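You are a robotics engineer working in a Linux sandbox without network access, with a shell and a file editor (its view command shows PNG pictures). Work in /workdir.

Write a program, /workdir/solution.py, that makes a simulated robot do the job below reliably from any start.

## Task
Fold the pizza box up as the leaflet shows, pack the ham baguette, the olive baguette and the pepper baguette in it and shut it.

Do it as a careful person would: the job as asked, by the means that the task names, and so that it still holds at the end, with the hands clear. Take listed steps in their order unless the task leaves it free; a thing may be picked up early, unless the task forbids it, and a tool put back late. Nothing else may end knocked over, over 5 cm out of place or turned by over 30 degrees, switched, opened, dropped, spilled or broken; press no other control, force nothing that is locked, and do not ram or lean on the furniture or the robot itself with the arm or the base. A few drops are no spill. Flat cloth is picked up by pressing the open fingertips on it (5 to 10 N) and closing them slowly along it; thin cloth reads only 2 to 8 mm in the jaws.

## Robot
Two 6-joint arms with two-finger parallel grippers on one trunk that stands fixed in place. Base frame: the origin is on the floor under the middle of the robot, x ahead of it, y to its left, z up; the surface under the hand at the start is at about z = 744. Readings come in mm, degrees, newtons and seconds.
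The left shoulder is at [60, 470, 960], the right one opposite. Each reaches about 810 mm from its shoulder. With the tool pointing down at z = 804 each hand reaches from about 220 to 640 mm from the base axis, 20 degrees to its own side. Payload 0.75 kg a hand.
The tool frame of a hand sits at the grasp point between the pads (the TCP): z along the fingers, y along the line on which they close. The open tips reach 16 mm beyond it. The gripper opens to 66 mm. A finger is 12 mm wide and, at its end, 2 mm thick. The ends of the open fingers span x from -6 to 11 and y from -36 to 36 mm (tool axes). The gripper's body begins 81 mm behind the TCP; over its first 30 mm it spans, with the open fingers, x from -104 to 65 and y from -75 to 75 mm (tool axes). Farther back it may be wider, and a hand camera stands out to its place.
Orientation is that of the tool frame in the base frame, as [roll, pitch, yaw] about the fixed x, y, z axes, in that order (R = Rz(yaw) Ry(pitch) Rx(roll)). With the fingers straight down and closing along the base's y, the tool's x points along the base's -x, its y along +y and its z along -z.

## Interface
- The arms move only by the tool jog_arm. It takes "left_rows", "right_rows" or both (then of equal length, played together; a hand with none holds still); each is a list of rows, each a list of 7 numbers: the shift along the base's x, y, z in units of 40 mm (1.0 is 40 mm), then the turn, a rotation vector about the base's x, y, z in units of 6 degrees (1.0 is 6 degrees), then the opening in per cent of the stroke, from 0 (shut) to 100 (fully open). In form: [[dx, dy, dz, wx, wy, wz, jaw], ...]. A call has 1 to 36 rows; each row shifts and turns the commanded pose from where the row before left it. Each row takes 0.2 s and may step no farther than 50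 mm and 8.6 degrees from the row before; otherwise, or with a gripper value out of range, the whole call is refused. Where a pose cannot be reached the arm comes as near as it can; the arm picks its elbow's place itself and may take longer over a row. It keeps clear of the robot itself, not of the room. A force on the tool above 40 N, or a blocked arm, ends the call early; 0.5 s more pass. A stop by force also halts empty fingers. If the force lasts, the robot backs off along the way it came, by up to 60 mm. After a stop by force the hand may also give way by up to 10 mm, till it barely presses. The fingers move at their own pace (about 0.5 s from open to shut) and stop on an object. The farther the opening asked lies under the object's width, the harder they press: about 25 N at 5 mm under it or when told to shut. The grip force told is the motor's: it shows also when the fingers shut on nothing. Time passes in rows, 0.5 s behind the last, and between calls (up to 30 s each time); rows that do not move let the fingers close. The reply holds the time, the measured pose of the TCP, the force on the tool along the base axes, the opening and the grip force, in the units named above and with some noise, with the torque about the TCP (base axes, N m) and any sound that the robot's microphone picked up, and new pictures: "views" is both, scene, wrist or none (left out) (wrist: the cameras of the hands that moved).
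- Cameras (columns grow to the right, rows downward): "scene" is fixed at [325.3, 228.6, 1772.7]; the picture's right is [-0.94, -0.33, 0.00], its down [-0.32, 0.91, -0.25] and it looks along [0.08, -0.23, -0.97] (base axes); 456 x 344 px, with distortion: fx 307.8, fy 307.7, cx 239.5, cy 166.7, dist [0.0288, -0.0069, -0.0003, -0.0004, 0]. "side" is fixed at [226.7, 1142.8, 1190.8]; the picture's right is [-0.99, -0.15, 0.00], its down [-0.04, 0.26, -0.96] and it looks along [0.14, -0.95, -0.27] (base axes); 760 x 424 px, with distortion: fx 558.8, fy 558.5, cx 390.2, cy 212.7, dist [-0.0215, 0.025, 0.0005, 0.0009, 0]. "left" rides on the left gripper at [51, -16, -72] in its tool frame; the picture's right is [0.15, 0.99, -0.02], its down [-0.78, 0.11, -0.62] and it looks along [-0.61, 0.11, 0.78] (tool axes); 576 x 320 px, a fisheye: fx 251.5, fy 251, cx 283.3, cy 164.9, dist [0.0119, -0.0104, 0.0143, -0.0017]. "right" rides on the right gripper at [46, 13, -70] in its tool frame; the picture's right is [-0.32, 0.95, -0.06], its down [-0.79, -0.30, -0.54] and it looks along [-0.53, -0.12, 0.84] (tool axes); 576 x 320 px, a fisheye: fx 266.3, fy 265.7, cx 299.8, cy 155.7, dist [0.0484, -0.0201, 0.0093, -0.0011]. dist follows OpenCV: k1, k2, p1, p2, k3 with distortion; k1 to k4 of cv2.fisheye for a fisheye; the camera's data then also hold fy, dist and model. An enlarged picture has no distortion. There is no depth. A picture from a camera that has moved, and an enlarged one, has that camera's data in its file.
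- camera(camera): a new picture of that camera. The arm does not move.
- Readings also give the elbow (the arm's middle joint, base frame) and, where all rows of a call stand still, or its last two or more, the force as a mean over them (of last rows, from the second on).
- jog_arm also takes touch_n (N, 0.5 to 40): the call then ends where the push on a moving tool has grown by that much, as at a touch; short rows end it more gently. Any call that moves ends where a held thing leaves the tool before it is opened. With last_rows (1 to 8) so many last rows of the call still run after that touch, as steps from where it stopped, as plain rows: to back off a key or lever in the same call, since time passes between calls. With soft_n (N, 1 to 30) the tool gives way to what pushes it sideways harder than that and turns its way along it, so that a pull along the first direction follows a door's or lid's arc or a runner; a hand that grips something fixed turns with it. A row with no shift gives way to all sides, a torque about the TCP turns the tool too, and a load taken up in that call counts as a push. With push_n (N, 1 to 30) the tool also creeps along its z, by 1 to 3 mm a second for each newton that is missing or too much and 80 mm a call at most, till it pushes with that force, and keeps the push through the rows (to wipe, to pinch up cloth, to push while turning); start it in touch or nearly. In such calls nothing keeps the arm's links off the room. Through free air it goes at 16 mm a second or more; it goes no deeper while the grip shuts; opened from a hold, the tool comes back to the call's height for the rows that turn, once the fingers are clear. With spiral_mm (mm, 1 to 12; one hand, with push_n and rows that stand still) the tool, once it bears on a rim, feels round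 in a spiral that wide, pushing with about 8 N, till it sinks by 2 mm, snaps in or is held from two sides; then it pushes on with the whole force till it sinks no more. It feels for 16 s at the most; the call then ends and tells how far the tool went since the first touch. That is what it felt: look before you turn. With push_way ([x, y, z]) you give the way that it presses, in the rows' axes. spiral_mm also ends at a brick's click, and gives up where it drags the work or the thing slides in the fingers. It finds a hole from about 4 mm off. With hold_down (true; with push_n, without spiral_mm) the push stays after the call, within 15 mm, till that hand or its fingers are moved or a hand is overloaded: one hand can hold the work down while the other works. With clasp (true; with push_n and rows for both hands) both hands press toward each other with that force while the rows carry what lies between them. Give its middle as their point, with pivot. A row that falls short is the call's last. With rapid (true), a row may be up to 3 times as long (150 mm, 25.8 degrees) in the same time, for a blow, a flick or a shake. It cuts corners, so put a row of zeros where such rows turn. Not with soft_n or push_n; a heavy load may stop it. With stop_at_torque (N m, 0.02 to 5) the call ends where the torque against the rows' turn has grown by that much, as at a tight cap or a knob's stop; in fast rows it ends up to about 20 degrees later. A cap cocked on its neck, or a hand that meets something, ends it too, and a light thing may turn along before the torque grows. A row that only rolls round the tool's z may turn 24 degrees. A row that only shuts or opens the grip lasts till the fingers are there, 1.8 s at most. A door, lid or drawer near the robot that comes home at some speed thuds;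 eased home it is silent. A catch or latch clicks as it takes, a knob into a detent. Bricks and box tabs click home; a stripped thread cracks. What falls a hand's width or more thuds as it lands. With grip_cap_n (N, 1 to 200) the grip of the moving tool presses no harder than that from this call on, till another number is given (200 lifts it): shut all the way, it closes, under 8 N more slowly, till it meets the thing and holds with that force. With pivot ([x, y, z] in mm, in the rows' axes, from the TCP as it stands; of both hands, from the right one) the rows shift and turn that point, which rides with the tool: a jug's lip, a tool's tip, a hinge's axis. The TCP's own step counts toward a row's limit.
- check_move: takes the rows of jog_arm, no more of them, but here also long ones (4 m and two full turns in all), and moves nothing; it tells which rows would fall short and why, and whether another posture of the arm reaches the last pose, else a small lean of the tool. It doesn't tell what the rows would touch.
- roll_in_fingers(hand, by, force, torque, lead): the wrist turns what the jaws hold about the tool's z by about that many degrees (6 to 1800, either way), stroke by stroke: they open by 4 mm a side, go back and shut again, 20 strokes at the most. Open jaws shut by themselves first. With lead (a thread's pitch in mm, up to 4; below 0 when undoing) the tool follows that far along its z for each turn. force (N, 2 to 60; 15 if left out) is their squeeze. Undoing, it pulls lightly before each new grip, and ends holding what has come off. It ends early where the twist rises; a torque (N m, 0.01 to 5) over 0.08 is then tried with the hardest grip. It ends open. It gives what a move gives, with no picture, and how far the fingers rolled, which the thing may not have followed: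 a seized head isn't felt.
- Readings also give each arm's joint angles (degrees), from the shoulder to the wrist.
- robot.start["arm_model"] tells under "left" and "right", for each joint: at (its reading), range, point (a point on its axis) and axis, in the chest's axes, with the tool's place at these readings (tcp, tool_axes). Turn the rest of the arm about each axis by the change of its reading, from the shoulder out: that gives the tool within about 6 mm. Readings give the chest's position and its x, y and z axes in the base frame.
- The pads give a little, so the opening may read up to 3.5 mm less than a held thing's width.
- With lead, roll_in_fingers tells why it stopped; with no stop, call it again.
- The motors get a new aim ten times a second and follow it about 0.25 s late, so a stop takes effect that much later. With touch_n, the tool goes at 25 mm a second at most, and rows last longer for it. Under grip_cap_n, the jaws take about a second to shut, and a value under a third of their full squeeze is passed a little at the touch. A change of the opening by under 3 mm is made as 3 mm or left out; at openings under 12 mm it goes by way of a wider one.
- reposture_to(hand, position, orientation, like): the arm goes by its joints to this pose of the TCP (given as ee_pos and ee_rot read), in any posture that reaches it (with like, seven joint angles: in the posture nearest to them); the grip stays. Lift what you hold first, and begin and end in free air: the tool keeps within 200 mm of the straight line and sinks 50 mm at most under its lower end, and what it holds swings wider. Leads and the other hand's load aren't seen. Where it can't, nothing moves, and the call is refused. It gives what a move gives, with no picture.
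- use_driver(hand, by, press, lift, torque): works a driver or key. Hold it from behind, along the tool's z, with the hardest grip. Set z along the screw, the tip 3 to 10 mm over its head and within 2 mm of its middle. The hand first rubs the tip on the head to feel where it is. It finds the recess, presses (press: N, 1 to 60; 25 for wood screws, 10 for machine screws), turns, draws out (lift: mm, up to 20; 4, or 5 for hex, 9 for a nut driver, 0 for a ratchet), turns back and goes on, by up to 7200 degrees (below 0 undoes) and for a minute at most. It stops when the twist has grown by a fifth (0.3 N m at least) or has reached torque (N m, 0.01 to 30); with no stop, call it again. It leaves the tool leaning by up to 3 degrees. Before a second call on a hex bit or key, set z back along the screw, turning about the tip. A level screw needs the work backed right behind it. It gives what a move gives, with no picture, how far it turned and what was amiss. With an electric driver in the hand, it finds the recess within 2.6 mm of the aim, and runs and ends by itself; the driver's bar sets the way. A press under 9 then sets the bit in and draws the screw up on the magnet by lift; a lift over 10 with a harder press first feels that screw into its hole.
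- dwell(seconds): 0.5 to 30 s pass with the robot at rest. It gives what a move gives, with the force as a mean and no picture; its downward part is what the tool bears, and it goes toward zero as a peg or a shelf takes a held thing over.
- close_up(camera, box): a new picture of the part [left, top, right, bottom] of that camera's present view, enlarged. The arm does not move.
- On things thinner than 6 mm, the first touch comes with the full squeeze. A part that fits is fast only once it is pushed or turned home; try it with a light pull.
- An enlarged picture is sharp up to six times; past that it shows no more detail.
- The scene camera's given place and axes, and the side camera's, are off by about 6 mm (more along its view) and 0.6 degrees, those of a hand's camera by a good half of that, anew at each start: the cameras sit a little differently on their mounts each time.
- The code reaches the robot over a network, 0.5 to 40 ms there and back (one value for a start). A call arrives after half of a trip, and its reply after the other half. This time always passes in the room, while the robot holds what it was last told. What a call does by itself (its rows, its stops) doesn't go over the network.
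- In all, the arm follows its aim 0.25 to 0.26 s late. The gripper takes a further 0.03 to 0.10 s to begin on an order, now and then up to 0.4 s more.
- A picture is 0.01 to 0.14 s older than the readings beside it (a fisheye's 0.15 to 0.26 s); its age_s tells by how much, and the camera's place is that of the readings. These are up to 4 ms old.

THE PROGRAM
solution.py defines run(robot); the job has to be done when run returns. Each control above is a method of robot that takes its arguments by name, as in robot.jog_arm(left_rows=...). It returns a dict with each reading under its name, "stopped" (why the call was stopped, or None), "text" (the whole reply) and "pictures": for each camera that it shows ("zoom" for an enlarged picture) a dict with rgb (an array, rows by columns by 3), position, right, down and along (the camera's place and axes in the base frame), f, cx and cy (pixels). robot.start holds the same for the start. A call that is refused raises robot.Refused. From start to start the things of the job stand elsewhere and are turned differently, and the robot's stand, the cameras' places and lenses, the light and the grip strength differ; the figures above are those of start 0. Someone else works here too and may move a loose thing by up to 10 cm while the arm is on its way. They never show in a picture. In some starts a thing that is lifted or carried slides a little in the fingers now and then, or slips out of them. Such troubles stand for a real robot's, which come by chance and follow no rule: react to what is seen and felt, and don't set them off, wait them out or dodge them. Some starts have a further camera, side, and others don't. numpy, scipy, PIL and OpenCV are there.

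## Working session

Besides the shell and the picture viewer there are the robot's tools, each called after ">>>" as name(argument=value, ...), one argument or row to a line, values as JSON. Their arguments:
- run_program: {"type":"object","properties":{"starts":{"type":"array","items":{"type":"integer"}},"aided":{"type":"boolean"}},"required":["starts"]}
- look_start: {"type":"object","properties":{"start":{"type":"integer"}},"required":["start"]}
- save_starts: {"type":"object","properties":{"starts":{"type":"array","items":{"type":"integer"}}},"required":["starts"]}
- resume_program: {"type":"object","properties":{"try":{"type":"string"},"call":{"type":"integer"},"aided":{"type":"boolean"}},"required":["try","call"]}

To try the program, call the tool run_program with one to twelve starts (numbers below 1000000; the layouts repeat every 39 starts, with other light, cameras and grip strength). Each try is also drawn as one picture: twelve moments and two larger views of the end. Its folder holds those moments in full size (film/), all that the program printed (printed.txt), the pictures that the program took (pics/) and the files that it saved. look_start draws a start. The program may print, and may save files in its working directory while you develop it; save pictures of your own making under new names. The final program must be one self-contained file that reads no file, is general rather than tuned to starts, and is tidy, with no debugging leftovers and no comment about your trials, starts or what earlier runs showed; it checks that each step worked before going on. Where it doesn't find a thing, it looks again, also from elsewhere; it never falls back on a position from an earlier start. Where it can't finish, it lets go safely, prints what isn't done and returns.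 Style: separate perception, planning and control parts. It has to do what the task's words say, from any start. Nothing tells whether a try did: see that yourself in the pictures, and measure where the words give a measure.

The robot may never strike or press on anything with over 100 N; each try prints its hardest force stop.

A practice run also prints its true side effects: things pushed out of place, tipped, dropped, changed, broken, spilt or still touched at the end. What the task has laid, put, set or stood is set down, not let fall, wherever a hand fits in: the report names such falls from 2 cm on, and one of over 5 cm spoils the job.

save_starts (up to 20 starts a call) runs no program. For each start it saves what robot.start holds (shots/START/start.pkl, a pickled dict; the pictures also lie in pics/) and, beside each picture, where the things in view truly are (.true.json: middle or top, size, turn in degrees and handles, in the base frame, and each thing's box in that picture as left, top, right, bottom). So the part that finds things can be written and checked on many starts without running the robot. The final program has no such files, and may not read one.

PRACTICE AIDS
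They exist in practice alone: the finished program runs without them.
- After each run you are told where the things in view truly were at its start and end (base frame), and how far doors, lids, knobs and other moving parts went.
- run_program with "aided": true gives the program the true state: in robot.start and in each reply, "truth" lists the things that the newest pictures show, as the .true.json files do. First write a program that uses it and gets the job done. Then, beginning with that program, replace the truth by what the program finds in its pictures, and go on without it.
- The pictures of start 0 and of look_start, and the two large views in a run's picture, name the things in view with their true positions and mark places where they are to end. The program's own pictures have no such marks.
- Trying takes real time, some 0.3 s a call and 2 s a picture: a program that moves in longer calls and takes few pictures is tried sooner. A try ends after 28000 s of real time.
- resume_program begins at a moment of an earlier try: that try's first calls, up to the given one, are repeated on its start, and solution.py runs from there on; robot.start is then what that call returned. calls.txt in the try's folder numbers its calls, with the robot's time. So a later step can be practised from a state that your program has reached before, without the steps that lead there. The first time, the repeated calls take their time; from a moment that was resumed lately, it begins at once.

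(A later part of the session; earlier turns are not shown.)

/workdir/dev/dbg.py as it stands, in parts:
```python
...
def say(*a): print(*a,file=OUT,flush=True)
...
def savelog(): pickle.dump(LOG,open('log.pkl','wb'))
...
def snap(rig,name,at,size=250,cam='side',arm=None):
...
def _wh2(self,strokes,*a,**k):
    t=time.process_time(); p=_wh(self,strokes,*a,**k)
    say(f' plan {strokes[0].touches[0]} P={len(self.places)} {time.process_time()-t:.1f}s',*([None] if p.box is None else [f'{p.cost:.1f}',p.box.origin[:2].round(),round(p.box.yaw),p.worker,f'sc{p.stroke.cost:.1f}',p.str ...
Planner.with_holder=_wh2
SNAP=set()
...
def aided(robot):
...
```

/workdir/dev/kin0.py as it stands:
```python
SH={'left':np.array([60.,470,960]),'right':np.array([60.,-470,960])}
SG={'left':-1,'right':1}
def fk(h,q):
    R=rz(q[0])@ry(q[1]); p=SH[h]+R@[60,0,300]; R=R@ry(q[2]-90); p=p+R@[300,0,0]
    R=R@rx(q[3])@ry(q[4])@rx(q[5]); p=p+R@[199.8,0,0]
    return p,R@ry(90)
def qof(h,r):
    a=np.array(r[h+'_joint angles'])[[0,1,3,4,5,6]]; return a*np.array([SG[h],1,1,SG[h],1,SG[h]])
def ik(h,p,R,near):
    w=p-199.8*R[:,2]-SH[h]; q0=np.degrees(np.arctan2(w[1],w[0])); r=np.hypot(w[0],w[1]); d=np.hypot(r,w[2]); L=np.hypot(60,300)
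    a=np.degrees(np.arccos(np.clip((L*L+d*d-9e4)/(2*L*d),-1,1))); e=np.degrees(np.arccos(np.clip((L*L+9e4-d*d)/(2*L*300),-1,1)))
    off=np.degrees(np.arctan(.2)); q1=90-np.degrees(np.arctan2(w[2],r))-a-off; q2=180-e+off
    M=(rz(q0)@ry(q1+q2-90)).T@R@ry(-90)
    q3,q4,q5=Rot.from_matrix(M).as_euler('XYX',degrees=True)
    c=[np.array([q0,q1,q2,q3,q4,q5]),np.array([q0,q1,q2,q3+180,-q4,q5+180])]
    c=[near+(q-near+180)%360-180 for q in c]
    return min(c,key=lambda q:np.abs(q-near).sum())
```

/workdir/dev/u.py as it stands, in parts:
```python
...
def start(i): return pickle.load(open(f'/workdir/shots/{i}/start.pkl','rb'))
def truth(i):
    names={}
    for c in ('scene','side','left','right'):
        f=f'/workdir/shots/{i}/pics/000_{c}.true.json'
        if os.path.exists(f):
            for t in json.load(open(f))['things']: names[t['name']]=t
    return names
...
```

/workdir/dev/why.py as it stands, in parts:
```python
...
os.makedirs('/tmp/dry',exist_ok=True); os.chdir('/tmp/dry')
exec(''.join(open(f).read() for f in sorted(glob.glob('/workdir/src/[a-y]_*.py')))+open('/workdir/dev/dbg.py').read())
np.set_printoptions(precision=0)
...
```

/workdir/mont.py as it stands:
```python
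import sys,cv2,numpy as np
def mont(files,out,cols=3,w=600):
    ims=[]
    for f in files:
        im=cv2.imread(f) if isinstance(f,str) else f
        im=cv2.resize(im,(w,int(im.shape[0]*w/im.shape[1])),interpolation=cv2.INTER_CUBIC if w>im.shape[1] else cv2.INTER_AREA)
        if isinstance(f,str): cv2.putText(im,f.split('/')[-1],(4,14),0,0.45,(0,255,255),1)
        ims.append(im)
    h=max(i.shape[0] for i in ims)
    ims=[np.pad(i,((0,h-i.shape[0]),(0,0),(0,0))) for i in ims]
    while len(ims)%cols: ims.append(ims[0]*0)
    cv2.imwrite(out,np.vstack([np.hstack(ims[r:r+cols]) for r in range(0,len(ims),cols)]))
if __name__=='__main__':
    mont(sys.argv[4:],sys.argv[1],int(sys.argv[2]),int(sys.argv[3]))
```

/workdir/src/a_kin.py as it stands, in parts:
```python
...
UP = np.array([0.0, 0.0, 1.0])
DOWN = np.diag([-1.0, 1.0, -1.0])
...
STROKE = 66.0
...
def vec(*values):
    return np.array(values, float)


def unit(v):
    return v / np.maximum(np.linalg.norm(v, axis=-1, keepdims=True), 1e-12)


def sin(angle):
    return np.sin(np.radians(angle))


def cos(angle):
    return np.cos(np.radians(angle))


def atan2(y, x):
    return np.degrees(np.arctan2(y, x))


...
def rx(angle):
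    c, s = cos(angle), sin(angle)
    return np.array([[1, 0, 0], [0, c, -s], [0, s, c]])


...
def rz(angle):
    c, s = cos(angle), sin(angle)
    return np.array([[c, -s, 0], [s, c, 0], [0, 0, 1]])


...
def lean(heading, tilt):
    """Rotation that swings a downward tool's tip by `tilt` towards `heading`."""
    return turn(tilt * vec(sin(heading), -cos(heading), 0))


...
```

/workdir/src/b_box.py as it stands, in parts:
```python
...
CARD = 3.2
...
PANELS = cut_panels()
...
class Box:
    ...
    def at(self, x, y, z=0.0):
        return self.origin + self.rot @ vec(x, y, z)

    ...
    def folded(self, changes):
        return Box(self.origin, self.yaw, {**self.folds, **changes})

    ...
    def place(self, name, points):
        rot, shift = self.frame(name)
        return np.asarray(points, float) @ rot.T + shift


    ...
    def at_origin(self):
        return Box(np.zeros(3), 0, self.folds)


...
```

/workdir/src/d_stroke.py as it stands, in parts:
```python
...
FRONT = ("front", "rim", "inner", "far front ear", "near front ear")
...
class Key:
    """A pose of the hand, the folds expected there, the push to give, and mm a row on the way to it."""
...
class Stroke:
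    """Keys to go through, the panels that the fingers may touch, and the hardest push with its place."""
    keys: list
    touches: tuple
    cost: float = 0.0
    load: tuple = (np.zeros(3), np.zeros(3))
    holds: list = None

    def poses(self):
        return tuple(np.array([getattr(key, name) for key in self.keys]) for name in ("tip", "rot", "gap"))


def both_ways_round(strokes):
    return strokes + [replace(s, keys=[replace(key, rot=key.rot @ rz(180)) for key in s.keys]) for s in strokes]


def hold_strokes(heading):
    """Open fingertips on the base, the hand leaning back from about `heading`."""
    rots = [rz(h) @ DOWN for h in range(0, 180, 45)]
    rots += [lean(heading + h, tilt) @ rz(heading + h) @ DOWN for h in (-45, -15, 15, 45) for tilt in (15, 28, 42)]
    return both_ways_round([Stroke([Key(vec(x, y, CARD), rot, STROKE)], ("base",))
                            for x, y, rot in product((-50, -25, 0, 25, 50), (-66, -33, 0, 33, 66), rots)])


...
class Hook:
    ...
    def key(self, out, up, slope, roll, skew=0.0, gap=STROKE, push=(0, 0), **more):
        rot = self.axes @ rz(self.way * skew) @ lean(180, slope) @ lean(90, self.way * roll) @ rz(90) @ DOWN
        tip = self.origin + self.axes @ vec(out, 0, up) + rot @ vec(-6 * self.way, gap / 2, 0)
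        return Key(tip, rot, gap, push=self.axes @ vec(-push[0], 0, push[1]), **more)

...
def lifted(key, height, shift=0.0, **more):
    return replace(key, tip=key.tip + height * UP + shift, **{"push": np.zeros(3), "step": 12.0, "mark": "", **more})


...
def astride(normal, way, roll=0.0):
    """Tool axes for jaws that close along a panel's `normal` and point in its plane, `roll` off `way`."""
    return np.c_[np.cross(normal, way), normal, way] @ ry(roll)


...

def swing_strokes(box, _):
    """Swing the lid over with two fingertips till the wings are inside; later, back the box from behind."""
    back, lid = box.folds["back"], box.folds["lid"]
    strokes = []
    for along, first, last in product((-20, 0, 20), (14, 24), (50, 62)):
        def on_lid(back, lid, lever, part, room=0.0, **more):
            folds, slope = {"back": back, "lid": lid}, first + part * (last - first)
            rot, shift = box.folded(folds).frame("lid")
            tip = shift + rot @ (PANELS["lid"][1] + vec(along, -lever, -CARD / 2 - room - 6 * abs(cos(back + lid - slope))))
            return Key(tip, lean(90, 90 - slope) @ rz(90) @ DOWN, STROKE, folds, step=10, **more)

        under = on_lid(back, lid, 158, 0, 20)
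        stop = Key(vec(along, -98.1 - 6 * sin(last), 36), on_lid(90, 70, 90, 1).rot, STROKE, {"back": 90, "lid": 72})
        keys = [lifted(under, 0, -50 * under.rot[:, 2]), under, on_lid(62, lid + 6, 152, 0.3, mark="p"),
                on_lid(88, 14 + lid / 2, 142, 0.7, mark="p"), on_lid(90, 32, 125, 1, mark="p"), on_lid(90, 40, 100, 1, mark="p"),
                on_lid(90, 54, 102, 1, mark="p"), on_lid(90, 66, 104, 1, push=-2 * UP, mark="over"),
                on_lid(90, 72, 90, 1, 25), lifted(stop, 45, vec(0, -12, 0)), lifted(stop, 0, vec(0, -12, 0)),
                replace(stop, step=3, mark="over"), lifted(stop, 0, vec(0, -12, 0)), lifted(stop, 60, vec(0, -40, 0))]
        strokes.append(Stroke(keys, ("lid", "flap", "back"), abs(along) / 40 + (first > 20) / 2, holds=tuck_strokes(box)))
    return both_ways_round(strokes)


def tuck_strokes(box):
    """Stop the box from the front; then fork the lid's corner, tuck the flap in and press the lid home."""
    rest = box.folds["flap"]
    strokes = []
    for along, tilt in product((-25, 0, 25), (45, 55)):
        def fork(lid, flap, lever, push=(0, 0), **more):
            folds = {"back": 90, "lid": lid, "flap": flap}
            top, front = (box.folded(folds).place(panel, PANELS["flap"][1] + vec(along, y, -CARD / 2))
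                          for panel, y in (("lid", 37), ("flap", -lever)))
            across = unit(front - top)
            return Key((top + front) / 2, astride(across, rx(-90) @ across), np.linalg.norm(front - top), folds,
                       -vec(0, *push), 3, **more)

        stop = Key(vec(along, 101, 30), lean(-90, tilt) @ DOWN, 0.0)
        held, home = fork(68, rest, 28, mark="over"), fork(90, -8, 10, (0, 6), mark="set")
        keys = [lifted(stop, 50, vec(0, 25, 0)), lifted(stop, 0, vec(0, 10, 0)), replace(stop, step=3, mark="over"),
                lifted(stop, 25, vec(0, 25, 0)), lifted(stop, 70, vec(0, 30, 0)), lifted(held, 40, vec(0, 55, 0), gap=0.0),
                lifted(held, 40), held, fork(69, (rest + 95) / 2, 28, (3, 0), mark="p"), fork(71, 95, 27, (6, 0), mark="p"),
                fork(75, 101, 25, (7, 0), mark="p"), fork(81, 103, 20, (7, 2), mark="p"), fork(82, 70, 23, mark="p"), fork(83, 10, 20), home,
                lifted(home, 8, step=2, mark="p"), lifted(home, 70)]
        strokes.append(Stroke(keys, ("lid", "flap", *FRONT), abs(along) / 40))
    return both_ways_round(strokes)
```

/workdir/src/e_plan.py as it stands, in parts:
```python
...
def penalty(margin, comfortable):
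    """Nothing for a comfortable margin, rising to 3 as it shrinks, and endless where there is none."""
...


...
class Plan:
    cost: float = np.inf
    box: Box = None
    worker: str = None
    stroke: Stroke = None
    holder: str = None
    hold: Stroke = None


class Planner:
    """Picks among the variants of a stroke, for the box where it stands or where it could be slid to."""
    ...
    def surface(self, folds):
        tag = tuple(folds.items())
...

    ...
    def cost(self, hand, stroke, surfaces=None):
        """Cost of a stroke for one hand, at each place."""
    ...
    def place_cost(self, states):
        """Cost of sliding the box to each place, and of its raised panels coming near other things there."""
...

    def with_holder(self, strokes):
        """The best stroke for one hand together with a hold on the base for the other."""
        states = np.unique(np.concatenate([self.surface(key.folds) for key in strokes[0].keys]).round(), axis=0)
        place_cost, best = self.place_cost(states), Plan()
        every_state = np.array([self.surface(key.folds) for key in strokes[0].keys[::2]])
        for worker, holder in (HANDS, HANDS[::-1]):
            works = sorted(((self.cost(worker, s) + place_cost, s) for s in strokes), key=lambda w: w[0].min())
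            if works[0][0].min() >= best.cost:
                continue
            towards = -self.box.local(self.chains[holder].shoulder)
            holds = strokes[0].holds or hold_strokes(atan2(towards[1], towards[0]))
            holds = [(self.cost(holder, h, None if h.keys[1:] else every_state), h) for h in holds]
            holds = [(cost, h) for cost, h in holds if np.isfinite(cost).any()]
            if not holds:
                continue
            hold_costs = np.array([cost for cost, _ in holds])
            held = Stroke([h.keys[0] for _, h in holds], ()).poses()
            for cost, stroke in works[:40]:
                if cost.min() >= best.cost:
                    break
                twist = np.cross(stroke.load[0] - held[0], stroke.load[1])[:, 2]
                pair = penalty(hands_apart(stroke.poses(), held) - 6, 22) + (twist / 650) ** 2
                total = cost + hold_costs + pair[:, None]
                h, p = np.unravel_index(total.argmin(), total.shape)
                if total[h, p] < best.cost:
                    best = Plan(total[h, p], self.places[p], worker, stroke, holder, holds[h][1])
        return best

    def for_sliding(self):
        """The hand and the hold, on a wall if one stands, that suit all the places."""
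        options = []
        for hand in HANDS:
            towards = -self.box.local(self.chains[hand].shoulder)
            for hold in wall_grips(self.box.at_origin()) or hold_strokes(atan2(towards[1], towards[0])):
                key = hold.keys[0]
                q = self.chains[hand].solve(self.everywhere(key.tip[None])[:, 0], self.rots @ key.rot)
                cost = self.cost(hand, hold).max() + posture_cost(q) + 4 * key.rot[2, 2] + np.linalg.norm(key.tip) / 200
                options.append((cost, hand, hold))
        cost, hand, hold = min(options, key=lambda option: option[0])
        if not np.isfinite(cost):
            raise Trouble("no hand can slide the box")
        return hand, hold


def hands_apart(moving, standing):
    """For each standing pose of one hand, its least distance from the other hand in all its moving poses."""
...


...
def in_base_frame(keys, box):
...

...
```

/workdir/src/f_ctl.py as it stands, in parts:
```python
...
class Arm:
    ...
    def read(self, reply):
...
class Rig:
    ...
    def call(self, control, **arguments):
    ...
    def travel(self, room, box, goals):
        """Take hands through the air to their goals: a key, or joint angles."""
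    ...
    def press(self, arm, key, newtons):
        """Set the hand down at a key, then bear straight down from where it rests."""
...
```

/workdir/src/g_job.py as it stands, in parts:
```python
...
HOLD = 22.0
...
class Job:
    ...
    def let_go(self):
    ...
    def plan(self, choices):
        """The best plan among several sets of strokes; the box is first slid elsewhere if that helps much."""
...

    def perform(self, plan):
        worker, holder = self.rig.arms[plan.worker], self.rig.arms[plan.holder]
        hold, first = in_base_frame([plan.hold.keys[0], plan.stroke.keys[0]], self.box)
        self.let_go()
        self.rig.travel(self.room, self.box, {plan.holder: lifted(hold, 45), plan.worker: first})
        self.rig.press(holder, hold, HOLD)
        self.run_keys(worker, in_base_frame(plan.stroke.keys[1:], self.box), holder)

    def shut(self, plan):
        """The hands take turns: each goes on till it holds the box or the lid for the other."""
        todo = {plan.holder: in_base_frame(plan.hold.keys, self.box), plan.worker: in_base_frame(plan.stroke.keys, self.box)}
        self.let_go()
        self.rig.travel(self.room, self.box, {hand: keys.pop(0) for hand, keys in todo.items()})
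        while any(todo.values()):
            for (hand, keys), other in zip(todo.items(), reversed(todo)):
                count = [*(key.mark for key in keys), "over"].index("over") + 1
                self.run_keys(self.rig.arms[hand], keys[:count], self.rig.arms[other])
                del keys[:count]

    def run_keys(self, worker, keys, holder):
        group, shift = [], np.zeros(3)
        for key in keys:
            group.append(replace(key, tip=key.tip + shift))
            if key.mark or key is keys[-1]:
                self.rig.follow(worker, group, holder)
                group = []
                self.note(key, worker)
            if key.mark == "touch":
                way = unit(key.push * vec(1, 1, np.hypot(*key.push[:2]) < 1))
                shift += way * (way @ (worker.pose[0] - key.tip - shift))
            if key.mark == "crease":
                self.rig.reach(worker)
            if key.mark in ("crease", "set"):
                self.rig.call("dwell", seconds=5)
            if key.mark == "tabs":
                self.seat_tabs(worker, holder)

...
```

```bash
cd /workdir && python3 - <<'E'
p='src/d_stroke.py'; s=open(p).read()
a=s.index('def tuck_strokes')
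s=s[:a]+'''def stop_strokes():
    """Fingertips before the front wall, so that the box cannot slide away; the hand leans clear of the flap."""
    strokes = []
    for along, (tilt, twist, gap) in product((-20, 0, 20), ((32, 90, STROKE), (45, 90, STROKE), (45, 0, 0), (55, 0, 0))):
        stop = Key(vec(along, 101 + 3 * sin(twist), 33), lean(-90, tilt) @ rz(twist) @ DOWN, gap, step=3, mark="over")
        aside = lifted(stop, 55, vec(0, 35, 0))
        strokes.append(Stroke([aside, lifted(stop, 2, vec(0, 10, 0)), stop, lifted(stop, 20, vec(0, 25, 0)), aside],
                              FRONT, abs(along) / 40 + cos(twist)))
    return both_ways_round(strokes)


def tuck_strokes(box):
    """Fork the lid's front corner, tuck the flap in and press the lid home."""
    rest = box.folds["flap"]
    strokes = []
    for along, roll, back in product((-25, 0, 25), (-20, 0, 20), (37, 28)):
        def fork(lid, flap, lever, push=(0, 0), **more):
            folds = {"back": 90, "lid": lid, "flap": flap}
            top, front = (box.folded(folds).place(panel, PANELS["flap"][1] + vec(along, y, -CARD / 2))
                          for panel, y in (("lid", back), ("flap", -lever)))
            across = unit(front - top)
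            way = rx(-90) @ across
            return Key((top + front) / 2 - 6 * abs(sin(roll)) * way, astride(across, way, roll),
                       np.linalg.norm(front - top), folds, -vec(0, *push), 3, **more)

        held, home = fork(68, rest, 28, mark="over"), fork(90, 25, 25, (0, 6), mark="set")
        keys = [lifted(held, 40), held, fork(69, (rest + 95) / 2, 28, (3, 0), mark="p"), fork(71, 95, 27, (6, 0), mark="p"),
                fork(75, 101, 25, (7, 0), mark="p"), fork(81, 103, 20, (7, 2), mark="p"), fork(82, 70, 23, mark="p"), fork(83, 25, 25), home,
                lifted(home, 8, step=2, mark="p"), lifted(home, 60)]
        strokes.append(Stroke(keys, ("lid", "flap", *FRONT), abs(along) / 40 + abs(roll) / 20))
    return both_ways_round(strokes)
'''
s=s.replace(", holds=tuck_strokes(box))",")").replace("    holds: list = None\n","").replace("def swing_strokes(box, _):","def swing_strokes(box):")
s=s.replace('fork(90, 25, 25, (0, 6), mark="set")','fork(90, 8, 26, (0, 6), mark="set")').replace("fork(83, 25, 25)","fork(83, 12, 26)")
open(p,'w').write(s)
p='src/e_plan.py'; s=open(p).read()
s=s.replace("holds = strokes[0].holds or hold_strokes(atan2(towards[1], towards[0]))\n            holds = [(self.cost(holder, h, None if h.keys[1:] else every_state), h) for h in holds]","holds = [(self.cost(holder, h, every_state), h) for h in hold_strokes(atan2(towards[1], towards[0]))]")
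s=s.replace('''    worker: str = None
    stroke: Stroke = None
    holder: str = None
    hold: Stroke = None
''','''    hands: tuple = ()
    strokes: tuple = ()
''').replace("worker, stroke, holder, holds[h][1])","(worker, holder), (stroke, holds[h][1]))")
s=s.replace('''    def for_sliding(self):''','''    def in_turn(self, parts, hands):
        """The best stroke of each part, for hands that work clear of each other."""
        states = np.concatenate([self.surface(key.folds) for strokes in parts for key in strokes[0].keys])
        costs = [np.array([self.cost(hand, s) for s in strokes]) for hand, strokes in zip(hands, parts)]
        total = self.place_cost(states) + sum(cost.min(0) for cost in costs)
        p = total.argmin()
        return Plan(total[p], self.places[p], hands, [strokes[cost[:, p].argmin()] for strokes, cost in zip(parts, costs)])

    def for_sliding(self):''')
open(p,'w').write(s)
p='src/g_job.py'; s=open(p).read()
a=s.index("    def perform"); b=s.index("    def run_keys")
s=s[:a]+'''    def perform(self, plan):
        worker, holder = (self.rig.arms[hand] for hand in plan.hands)
        keys, (hold,) = (in_base_frame(stroke.keys, self.box) for stroke in plan.strokes)
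        self.let_go()
        self.rig.travel(self.room, self.box, {holder.name: lifted(hold, 45), worker.name: keys[0]})
        self.rig.press(holder, hold, HOLD)
        self.run_keys(worker, keys[1:], holder)

    def shut(self, plan):
        """The hands take turns: each goes on till it holds the box or the lid for the other."""
        left, right = self.rig.arms.values()
        stop, swing, tuck = (in_base_frame(stroke.keys, self.box) for stroke in plan.strokes)

        def go_on(arm, keys):
            count = [*(key.mark for key in keys), "over"].index("over") + 1
            self.run_keys(arm, keys[:count], left if arm is right else right)
            self.box = self.box.folded(keys[count - 1].folds if count <= len(keys) else {})
            del keys[:count]

        self.let_go()
        self.rig.travel(self.room, self.box, {"left": stop.pop(0), "right": swing.pop(0)})
        for arm, keys in ((left, stop), (right, swing), (left, stop)):
            go_on(arm, keys)
        self.rig.travel(self.room, self.box, {"left": tuck.pop(0)})
        for arm, keys in ((left, tuck), (right, swing), (left, tuck), (right, swing)):
            go_on(arm, keys)

'''+s[b:]
open(p,'w').write(s)
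p='dev/dbg.py'; s=open(p).read()
s=s.replace("p.worker,","p.hands[0],").replace("p.stroke.","p.strokes[0].").replace("p.hold.","p.strokes[1].")
open(p,'w').write(s)
E
cat > dev/e18.py <<'E'
def run(robot):
    try:
        job=aided(robot); b=job.box.at_origin()
        SNAP.update(('set',))
        p=Planner(job.rig.chains,job.room,job.box).in_turn([stop_strokes(),swing_strokes(b),tuck_strokes(b)],('left','right','left')); say(p.cost,[s.cost for s in p.strokes])
        job.shut(p)
        job.rig.call('dwell',seconds=30)
    finally:
        snap(job.rig,'end',job.box.at(0,0,30),400); snap(job.rig,'end',0,cam='left'); savelog()
E
RES=047:187 ./mk dev/e18.py && T=40 ./dry | cut -c1-100
```

```text
dry ok 211 calls 85 s
1.5419559565479124 [np.float64(6.123233995736766e-17), 0.0, 0.0]
```

>>> resume_program(
  try="047_start12",
  call=187,
  aided=true,
)

```text
start 12: the program crashed; ended at 559 s after 15 calls; force stops 1, the hardest at 40 N; side effects: order box lid is still touched; picture: runs/048_start12/film.png
truly, at the start (base frame, mm): pizza box middle [404.0, -52.0, 733.0], turned -177.0 degrees; ham baguette middle [377.0, 336.0, 745.0], turned 61.0 degrees; pizza box inside top [404.0, -53.0, 734.0], turned -177.0 degrees; olive baguette middle [536.0, 302.0, 745.0], turned -81.0 degrees; pepper baguette middle [449.0, 300.0, 745.0], turned -126.0 degrees; pizza box right side middle [289.0, -58.0, 733.0], turned to 0.0 degrees (shut 90.0, open 0.0); pizza box right front ear middle [281.0, 64.0, 733.0], turned to -0.0 degrees (shut 90.0, open 0.0); pizza box right back ear middle [296.0, -178.0, 733.0], turned to 0.0 degrees (shut 90.0, open 0.0); baking tray middle [466.0, 314.0, 737.0], turned 85.0 degrees; pizza box front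 wall middle [397.0, 69.0, 733.0], turned to -0.0 degrees (shut 90.0, open 0.0); pizza box back wall middle [411.0, -172.0, 733.0], turned to -0.0 degrees (shut 90.0, open 0.0); pizza box wall top middle [395.0, 96.0, 733.0], turned to -0.0 degrees (shut 90.0, open 0.0); pizza box inner wall middle [394.0, 123.0, 733.0], turned to 0.0 degrees (shut 90.0, open 0.0); pizza box left side middle [519.0, -45.0, 733.0], turned to 0.0 degrees (shut 90.0, open 0.0); pizza box right lid wing middle [313.0, -297.0, 733.0], turned to 0.0 degrees (shut 90.0, open 0.0); pizza box left front ear middle [512.0, 78.0, 733.0], turned to -0.0 degrees (shut 90.0, open 0.0)
truly, at the end (base frame, mm): pizza box middle [356.0, -30.0, 733.0], turned -170.0 degrees; ham baguette middle [377.0, 336.0, 745.0], turned 61.0 degrees; olive baguette middle [536.0, 302.0, 745.0], turned -81.0 degrees; pepper baguette middle [449.0, 300.0, 745.0], turned -126.0 degrees; pizza box lid middle [357.0, -35.0, 786.0], turned to 86.1 degrees (shut 90.0, open 0.0); pizza box back wall middle [373.0, -125.0, 757.0], turned to 90.4 degrees (shut 90.0, open 0.0); pizza box left lid wing middle [440.0, -16.0, 768.0], turned to 97.6 degrees (shut 90.0, open 0.0); pizza box left side middle [447.0, -14.0, 757.0], turned to 88.8 degrees (shut 90.0, open 0.0); pizza box wall top middle [340.0, 62.0, 781.0], turned to 79.4 degrees (shut 90.0, open 0.0); pizza box lid flap middle [338.0, 70.0, 780.0], turned to 40.6 degrees (shut 90.0, open 0.0); pizza box right lid wing middle [270.0, -46.0, 768.0], turned to 88.8 degrees (shut 90.0, open 0.0); pizza box right back ear middle [308.0, -132.0, 757.0], turned to 93.6 degrees (shut 90.0, open 0.0); pizza box right side middle [266.0, -47.0, 757.0], turned to 88.7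 degrees (shut 90.0, open 0.0); pizza box inner wall middle [341.0, 58.0, 758.0], turned to 99.6 degrees (shut 90.0, open 0.0); pizza box front wall middle [339.0, 65.0, 757.0], turned to 89.5 degrees (shut 90.0, open 0.0); pizza box right front ear middle [278.0, 50.0, 757.0], turned to 89.6 degrees (shut 90.0, open 0.0)
truly, parts that move: pizza box right side turns from 90 (shut) to 0 (open) degrees: 0 at the start, 0 to 88.7 on the way, 88.7 at the end; pizza box right front ear turns from 90 (shut) to 0 (open) degrees: -0 at the start, -0 to 89.6 on the way, 89.6 at the end; pizza box right back ear turns from 90 (shut) to 0 (open) degrees: 0 at the start, 0 to 94.1 on the way, 93.6 at the end; pizza box front wall turns from 90 (shut) to 0 (open) degrees: -0 at the start, -0 to 89.5 on the way, 89.5 at the end; pizza box back wall turns from 90 (shut) to 0 (open) degrees: -0 at the start, -0 to 90.7 on the way, 90.4 at the end; pizza box wall top turns from 90 (shut) to 0 (open) degrees: -0 at the start, -0 to 79.4 on the way, 79.4 at the end; pizza box inner wall turns from 90 (shut) to 0 (open) degrees: 0 at the start, 0 to 99.6 on the way, 99.6 at the end; pizza box left side turns from 90 (shut) to 0 (open) degrees: 0 at the start, 0 to 88.8 on the way, 88.8 at the end
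Traceback (most recent call last):
  File "solution.py", line 1310, in run
    job.shut(p)
    ~~~~~~~~^^^
  File "solution.py", line 1159, in shut
    go_on(arm, keys)
    ~~~~~^^^^^^^^^^^
  File "solution.py", line 1149, in go_on
    self.run_keys(arm, keys[:count], left if arm is right else right)
    ~~~~~~~~~~~~~^^^^^^^^^^^^^^^^^^^^^^^^^^^^^^^^^^^^^^^^^^^^^^^^^^^^
  File "solution.py", line 1166, in run_keys
    self.rig.follow(worker, group, holder)
    ~~~~~~~~~~~~~~~^^^^^^^^^^^^^^^^^^^^^^^
  File "solution.py", line 1048, in follow
    self.play(paths, **options)
    ~~~~~~~~~^^^^^^^^^^^^^^^^^^
  File "solution.py", line 1033, in play
    raise Trouble(stopped)
<run_path>.Trouble: stopped in row 3 (right hand): the force on the tool passed its limit at 40 N (the readings are from after the stop) (hand on the other arm); the commanded pose is now the measured one
```

```bash
cd /workdir && ./last 3 520 | grep -v "touch\|rolled\|^ plan\| p box \| over box " | cut -c1-200
```

```text
runs/048_start12
1.5745214123657036 [np.float64(6.123233995736766e-17), 0, 0]
190 over t534 box=363,-23,12 Rs=89 Ls=89 Lfe=90 Rbe=94 Lbe=93 wt=79 iw=100 Lw=98 Rw=89 flap=51 | -0 1 -1 w64 g0 p0
191 p t538 box=362,-23,12 bw=64 lid=2 | 0 -1 0 w64 g0 p0
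192 p t541 t1 bw=91 lid=8 | 1 -0 -1 w64 g0 p0
193 p t543 box=363,-27,11 t13 lid=26 | 2 -1 -0 w64 g0 p0
194 p t544 box=363,-25,12 t5 lid=38 | 3 -1 1 w64 g0 p0
195 p t545 box=362,-23,11 t2 lid=53 | 1 -1 -0 w64 g0 p0
196 over t546 box=361,-22,12 lid=65 | 1 -1 -2 w64 g1 p2
197 end t548 box=361,-21,12 | 1 0 -0 w64 g0 p0
199 over t558 box=362,-24,12 lid=79 | -20 -15 26 w61 g0 p0
 # 200 ['stops so far: 1, the hardest at 40 N', 'stopped in row 3 (right hand): the force on the tool passed its limit at 40 N (the readings are from after the stop) (hand on the other arm); the comma
201 end box 356,-30,10 Rs=88.7 Ls=88.8 Rbe=93.6 Lbe=92.8 wt=79.4 iw=99.6 bw=90.4 lid=86.1 Lw=97.6 Rw=88.8 flap=40.6
202 end box 356,-30,10 Rs=88.7 Ls=88.8 Rbe=93.6 Lbe=92.8 wt=79.4 iw=99.6 bw=90.4 lid=86.1 Lw=97.6 Rw=88.8 flap=40.6
    self.play(paths, **options)
    ~~~~~~~~~^^^^^^^^^^^^^^^^^^
  File "solution.py", line 1033, in play
    raise Trouble(stopped)
<run_path>.Trouble: stopped in row 3 (right hand): the force on the tool passed its limit at 40 N (the readings are from after the stop) (hand on the other arm); the commanded pose is now the measured
```

View /tmp/m.png

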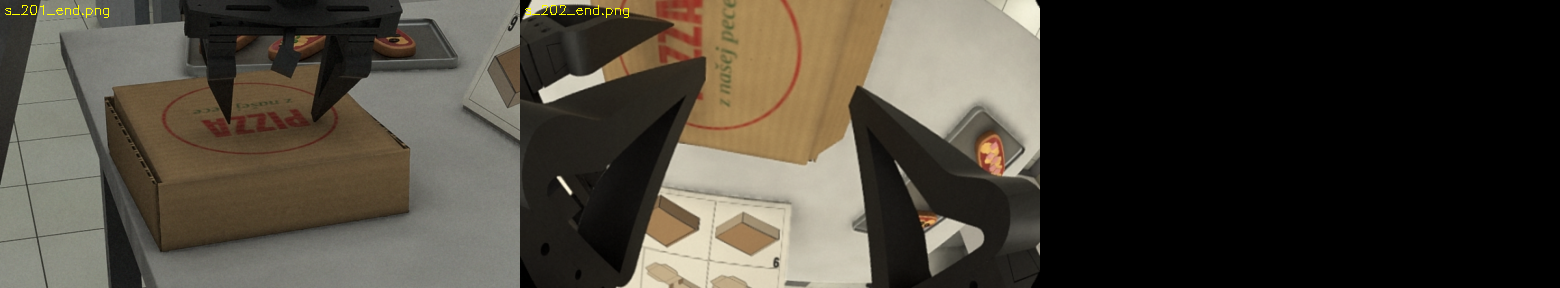

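```bash
cd /workdir && python3 - <<'E'
p='src/d_stroke.py'; s=open(p).read()
s=s.replace("product((-20, 0, 20), (14, 24), (50, 62))","product((-20, 0, 20), (14, 24), (40, 46, 52))")
s=s.replace('on_lid(90, 54, 102, 1, mark="p"), on_lid(90, 66, 104, 1, push=-2 * UP, mark="over")','on_lid(90, 53, 82, 1, mark="p"), on_lid(90, 64, 74, 1, push=-2 * UP, mark="over")')
s=s.replace("on_lid(90, 72, 90, 1, 25)","on_lid(90, 68, 62, 1, 20)").replace('on_lid(90, 32, 125, 1, mark="p"), on_lid(90, 40, 100, 1, mark="p")','on_lid(90, 32, 130, 1, mark="p"), on_lid(90, 42, 100, 1, mark="p")')
s=s.replace('''        strokes.append(Stroke(keys, ("lid", "flap", "back"), abs(along) / 40 + (first > 20) / 2))
    return both_ways_round(strokes)''','''        strokes.append(Stroke(keys, ("lid", "flap", "back"), abs(along) / 40 + (first > 20) / 2))
    forks = Stroke([key for s in tuck_strokes(box) for key in s.keys[:2]], ()).poses()
    return [replace(s, cost=s.cost + penalty(hands_apart(Stroke(s.keys[7:], ()).poses(), forks).min() - 8, 20))
            for s in both_ways_round(strokes)]''')
open(p,'w').write(s)
E
RES=047:187 ./mk dev/e18.py && T=40 ./dry | cut -c1-100
```

```text
dry ok 211 calls 84 s
1.5472029825925502 [np.float64(6.123233995736766e-17), np.float64(0.5), 0.0]
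```

>>> resume_program(
  try="047_start12",
  call=187,
  aided=true,
)

```text
start 12: the program ran to its end; ended at 612 s after 27 calls; force stops 0; side effects: none; picture: runs/049_start12/film.png
truly, at the start (base frame, mm): pizza box middle [404.0, -52.0, 733.0], turned -177.0 degrees; ham baguette middle [377.0, 336.0, 745.0], turned 61.0 degrees; pizza box inside top [404.0, -53.0, 734.0], turned -177.0 degrees; olive baguette middle [536.0, 302.0, 745.0], turned -81.0 degrees; pepper baguette middle [449.0, 300.0, 745.0], turned -126.0 degrees; pizza box right side middle [289.0, -58.0, 733.0], turned to 0.0 degrees (shut 90.0, open 0.0); pizza box right front ear middle [281.0, 64.0, 733.0], turned to -0.0 degrees (shut 90.0, open 0.0); pizza box right back ear middle [296.0, -178.0, 733.0], turned to 0.0 degrees (shut 90.0, open 0.0); baking tray middle [466.0, 314.0, 737.0], turned 85.0 degrees; pizza box front wall middle [397.0, 69.0, 733.0], turned to -0.0 degrees (shut 90.0, open 0.0); pizza box back wall middle [411.0, -172.0, 733.0], turned to -0.0 degrees (shut 90.0, open 0.0); pizza box wall top middle [395.0, 96.0, 733.0], turned to -0.0 degrees (shut 90.0, open 0.0); pizza box inner wall middle [394.0, 123.0, 733.0], turned to 0.0 degrees (shut 90.0, open 0.0); pizza box left side middle [519.0, -45.0, 733.0], turned to 0.0 degrees (shut 90.0, open 0.0); pizza box right lid wing middle [313.0, -297.0, 733.0], turned to 0.0 degrees (shut 90.0, open 0.0); pizza box left front ear middle [512.0, 78.0, 733.0], turned to -0.0 degrees (shut 90.0, open 0.0)
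truly, at the end (base frame, mm): pizza box middle [358.0, -16.0, 733.0], turned -169.0 degrees; ham baguette middle [377.0, 336.0, 745.0], turned 61.0 degrees; pizza box inside top [359.0, -17.0, 734.0], turned -169.0 degrees; olive baguette middle [536.0, 302.0, 745.0], turned -81.0 degrees; pepper baguette middle [449.0, 300.0, 745.0], turned -126.0 degrees; pizza box wall top middle [340.0, 76.0, 781.0], turned to 79.4 degrees (shut 90.0, open 0.0); pizza box lid flap middle [342.0, 68.0, 759.0], turned to 87.2 degrees (shut 90.0, open 0.0); pizza box inner wall middle [341.0, 72.0, 758.0], turned to 99.6 degrees (shut 90.0, open 0.0); pizza box back wall middle [378.0, -111.0, 757.0], turned to 88.0 degrees (shut 90.0, open 0.0); pizza box front wall middle [339.0, 79.0, 757.0], turned to 89.5 degrees (shut 90.0, open 0.0); pizza box lid middle [360.0, -22.0, 780.0], turned to 92.6 degrees (shut 90.0, open 0.0); pizza box right back ear middle [313.0, -120.0, 757.0], turned to 90.5 degrees (shut 90.0, open 0.0); pizza box left front ear middle [401.0, 88.0, 757.0], turned to 89.6 degrees (shut 90.0, open 0.0); pizza box left back ear middle [440.0, -94.0, 757.0], turned to 90.4 degrees (shut 90.0, open 0.0); pizza box left lid wing middle [442.0, -3.0, 761.0], turned to 97.3 degrees (shut 90.0, open 0.0); pizza box left side middle [448.0, 2.0, 757.0], turned to 89.3 degrees (shut 90.0, open 0.0)
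truly, parts that move: pizza box right side turns from 90 (shut) to 0 (open) degrees: 0 at the start, 0 to 89.3 on the way, 89.3 at the end; pizza box right front ear turns from 90 (shut) to 0 (open) degrees: -0 at the start, -0 to 89.6 on the way, 89.6 at the end; pizza box right back ear turns from 90 (shut) to 0 (open) degrees: 0 at the start, 0 to 94.1 on the way, 90.5 at the end; pizza box front wall turns from 90 (shut) to 0 (open) degrees: -0 at the start, -0 to 89.5 on the way, 89.5 at the end; pizza box back wall turns from 90 (shut) to 0 (open) degrees: -0 at the start, -0 to 90.7 on the way, 88 at the end; pizza box wall top turns from 90 (shut) to 0 (open) degrees: -0 at the start, -0 to 79.4 on the way, 79.4 at the end; pizza box inner wall turns from 90 (shut) to 0 (open) degrees: 0 at the start, 0 to 99.6 on the way, 99.6 at the end; pizza box left side turns from 90 (shut) to 0 (open) degrees: 0 at the start, 0 to 89.3 on the way, 89.3 at the end
```

```bash
cd /workdir && ./last 3 520 | grep -v "touch\|rolled\|^ plan\| p box \| over box " | cut -c1-200
```

```text
runs/049_start12
1.6043648428996578 [np.float64(6.123233995736766e-17), np.float64(0.5), 0]
190 over t534 box=363,-23,12 Rs=89 Ls=89 Rfe=90 Rbe=94 fw=90 wt=79 iw=100 Lw=98 Rw=89 flap=51 | 0 -1 -2 w64 g0 p0
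191 p t538 box=362,-23,12 bw=65 lid=3 | 1 -0 -1 w65 g0 p0
192 p t541 box=362,-24,12 t2 bw=91 lid=9 | 2 -1 -1 w65 g0 p0
193 p t543 box=363,-27,12 t12 Lbe=93 lid=26 | 2 -2 0 w65 g0 p0
194 p t544 box=362,-23,12 t1 lid=40 | 2 -2 -0 w65 g0 p0
195 p t545 lid=50 | 3 -0 1 w65 g0 p0
196 over t546 lid=61 | 1 -0 -0 w65 g0 p2
197 end t548 | 1 -1 0 w64 g0 p0
199 over t556 box=362,-27,12 lid=68 | 0 -0 -2 w61 g0 p0
200 over t560 box=361,-24,11 flap=58 | 2 -2 -2 w65 g0 p0
201 p t562 box=361,-23,11 lid=70 flap=75 | 1 -0 2 w56 g1 p3
202 p t563 lid=73 flap=103 | 2 -0 2 w47 g2 p6
203 p t565 lid=77 flap=115 | 1 -1 2 w42 g2 p7
204 p t566 box=360,-22,11 lid=83 | 0 0 -3 w40 g2 p7
205 p t567 box=359,-20,11 flap=94 | 0 -1 -1 w52 g1 p0
206 set t571 box=359,-16,11 Rbe=91 Lbe=91 bw=88 lid=92 flap=88 | 0 0 -1 w62 g0 p6
207 set box 359,-16,11 Ls=89.2 Rfe=89.6 Rbe=90.8 Lbe=90.8 fw=89.5 wt=79.4 iw=99.6 bw=88.3 lid=92.2 Lw=97.3 flap=87.6
209 p t578 box=358,-16,11 | 1 -1 1 w61 g0 p0
210 end t579 | 2 -1 1 w61 g0 p0
211 end t581 | 2 -0 -2 w65 g0 p0
213 end box 358,-16,11 Ls=89.3 Rfe=89.6 Rbe=90.5 Lbe=90.4 fw=89.5 wt=79.4 iw=99.6 bw=88 lid=92.6 Lw=97.3 flap=87.2
214 end box 358,-16,11 Ls=89.3 Lfe=89.6 Rbe=90.5 Lbe=90.4 fw=89.5 wt=79.4 iw=99.6 bw=88 lid=92.6 Lw=97.3 flap=87.2
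```

View /tmp/m.png

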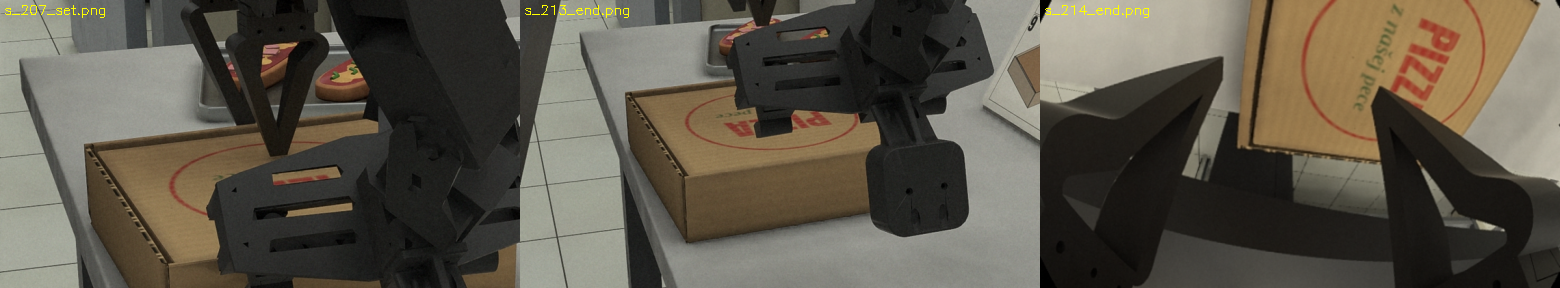

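```bash
cd /workdir && sed -i 's/fork(71, 95, 27, (6, 0), mark="p")/fork(71, 90, 27, (5, 0), mark="p")/; s/fork(75, 101, 25, (7, 0), mark="p"), fork(81, 103, 20, (7, 2), mark="p")/fork(75, 97, 25, (6, 0), mark="p"), fork(81, 98, 20, (6, 2), mark="p")/' src/d_stroke.py && cat dev/u.py dev/fit0.py && cat > /tmp/t.py <<'E'
from dev.u import *
import collections
c=collections.Counter()
for n in range(39):
    t=truth(n)
    c[tuple(tuple(t[k]['size']) for k in('pizza box','pizza box back wall') if k in t)]+=1
print(c)
print({k:(v if k!='rgb' else v.shape) for k,v in start(0)['pictures']['left'].items()})
E
./py /tmp/t.py; ./py mont.py /tmp/m.png 5 400 $(for i in 0 1 2 3 4 5 6 7 8 9 10 11 13 14 15 16 17 18 19 20; do echo shots/$i/pics/000_scene.png; done)
```

```text
import pickle,json,numpy as np,cv2,os,sys
sys.path.insert(0,'/workdir')
from mont import mont
np.set_printoptions(precision=2,suppress=True,linewidth=170)
def start(i): return pickle.load(open(f'/workdir/shots/{i}/start.pkl','rb'))
def truth(i):
    names={}
    for c in ('scene','side','left','right'):
        f=f'/workdir/shots/{i}/pics/000_{c}.true.json'
        if os.path.exists(f):
            for t in json.load(open(f))['things']: names[t['name']]=t
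    return names
def boxpose(names):
    mid=np.array([np.array(names[n][k]) for n in names for k in('centre','pivot') if k in names[n] and 'pizza' in n and 'left' not in n and 'right' not in n])[:,:2]
    u,sv,vt=np.linalg.svd(mid-mid.mean(0)); ey=vt[0]*np.sign(vt[0][1])
    b=names['pizza box']
    z=(sum(b['foot_top_z'])+b['centre'][2])/3
    return np.array([*b['centre'][:2],z]),np.arctan2(-ey[0],ey[1])
def loadpic(f):
    p=json.load(open(f.replace('.png','.json')))
    for k in('position','right','down','along','dist'):
        if k in p:p[k]=np.array(p[k],float)
    p['rgb']=cv2.imread(f)[:,:,::-1].copy(); return p
def proj(p,X):
    d=np.asarray(X,float)-p['position']; x=d@p['right'];y=d@p['down'];z=d@p['along']
    m=p.get('model')
    if m=='fisheye':
        r=np.hypot(x,y)+1e-9; t=np.arctan2(r,z);k=p['dist']; td=t*(1+k[0]*t**2+k[1]*t**4+k[2]*t**6+k[3]*t**8); a=x/r*td;b=y/r*td
    else:
        a=x/z;b=y/z
        if m=='radial':
            k=p['dist'];r2=a*a+b*b;s=1+k[0]*r2+k[1]*r2**2+k[4]*r2**3
            a,b=a*s+2*k[2]*a*b+k[3]*(r2+2*a*a),b*s+k[2]*(r2+2*b*b)+2*k[3]*a*b
    return np.stack([p['f']*a+p['cx'],p.get('fy',p['f'])*b+p['cy']],-1)
def rect(p,o,eu,ev,w,h):
    u,v=np.meshgrid(np.arange(w),np.arange(h)); X=np.array(o,float)+u[...,None]*np.array(eu,float)+v[...,None]*np.array(ev,float)
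    m=proj(p,X).astype('f4'); return cv2.remap(p['rgb'],m[...,0],m[...,1],cv2.INTER_CUBIC)[:,:,::-1].copy()
from dev.u import *
from dev.lib0 import *
from scipy.optimize import least_squares
from scipy.ndimage import map_coordinates
import glob
exec(open('/workdir/dev/kin0.py').read())
np.set_printoptions(precision=2)
HALF=[[(0,196.4),(33,196.4)],[(36,199.2),(66,199.2)],[(69,196.4),(86,196.4),(88.5,156)],[(96,152.3),(128,152.3),(137.9,132.5),(137.9,95)],[(139.5,92),(139.5,-92)],[(137.9,-95),(137.9,-129),(128,-147.5),(100,-147.5)],[(102.5,-156.5),(112,-166.5),(120.5,-180),(127.2,-194),(127.2,-304.3),(89,-318)],[(81,-329),(70.7,-365.3),(0,-365.3)]]
def outline(step=4):
    P=[];N=[]
    for c in HALF:
        for a,b in zip(c,c[1:]):
            a,b=np.array(a),np.array(b); L=np.linalg.norm(b-a); n=max(1,int(L/step)); t=(b-a)/L
            for i in range(n):
                for s in(1,-1):
                    p=a+(b-a)*(i+.5)/n; P.append([s*p[0],p[1],0]); N.append([-s*t[1],t[0],0])
    return np.array(P),np.array(N)
OP,ON=outline()
def samp(im,uv): return map_coordinates(im,[uv[...,1],uv[...,0]],order=1,cval=np.nan)
def moved(p,x,piv):
    R=Rot.from_rotvec(np.radians(x[3:])).as_matrix(); q=dict(p)
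    q['position']=piv+R@(p['position']-piv)+x[:3]
    for k in('right','down','along'): q[k]=R@p[k]
    return q
def match(p,P,N,rng,H=1.6):
    im=cv2.GaussianBlur(p['rgb'].astype('f4'),(0,0),0.7); ch=(im[...,0]-im[...,2])/(im[...,0]+im[...,2]+10); lum=im.max(2)
    vis=((p['position']-P)*N).sum(1)>0
    X=P+np.outer(np.where(vis,-H,H),[0,0,1]); T=np.cross(N,[0,0,1])
    u=proj(p,X); t=proj(p,X+T)-u; n=np.c_[t[:,1],-t[:,0]]; n/=np.linalg.norm(n,axis=1)[:,None]; n*=np.sign(((proj(p,X+N)-u)*n).sum(1))[:,None]
    s=np.arange(-rng-3,rng+3.01,.5); uv=u[:,None]+s[None,:,None]*n[:,None]
    c=samp(ch,uv); l=samp(lum,uv)
    g=(c[:,4:-8]-c[:,8:-4]); ok=(c[:,:-12]>.15)&(c[:,12:]<.1)&(l[:,12:]>70)&(l[:,:-12]>60)
    g=np.nan_to_num(g); sc=np.where(ok,g,0)*(1-.3*(s[6:-6]/rng)**2); k=np.clip(sc.argmax(1),1,g.shape[1]-2); i=np.arange(len(k)); good=sc[i,k]>.05
    a,b,cc=g[i,k-1],g[i,k],g[i,k+1]; d=s[6:-6][k]+np.clip(.25*(a-cc)/np.minimum(a-2*b+cc,-1e-6),-.5,.5)
    return X[good],(u+d[:,None]*n)[good],n[good]
def pnp(p,o,a,piv,x0=np.zeros(6)):
    P=OP@rz(np.degrees(a)).T+o;N=ON@rz(np.degrees(a)).T; x=x0.copy()
    for rng in(30,20,12,6,3,3):
        X,u,n=match(moved(p,x,piv),P,N,rng)
        f=lambda x:np.r_[((proj(moved(p,x,piv),X)-u)*n).sum(1),(x-x0)*[.1,.1,.1,.2,.2,.2]*rng/6]
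        r=least_squares(f,x,loss='cauchy',f_scale=rng/5); x=r.x
    sd=np.sqrt(np.diag(np.linalg.inv(r.jac.T@r.jac+1e-9*np.eye(6))))
    return x,sd,np.median(np.abs(r.fun)),(X,u,n)Traceback (most recent call last):
  File "/tmp/t.py", line 6, in <module>
    c[tuple(tuple(t[k]['size']) for k in('pizza box','pizza box back wall') if k in t)]+=1
      ~~~~~^^^^^^^^^^^^^^^^^^^^^^^^^^^^^^^^^^^^^^^^^^^^^^^^^^^^^^^^^^^^^^^^^^^^^^^^^^^
  File "/tmp/t.py", line 6, in <genexpr>
    c[tuple(tuple(t[k]['size']) for k in('pizza box','pizza box back wall') if k in t)]+=1
                  ~~~~^^^^^^^^
KeyError: 'size'
```

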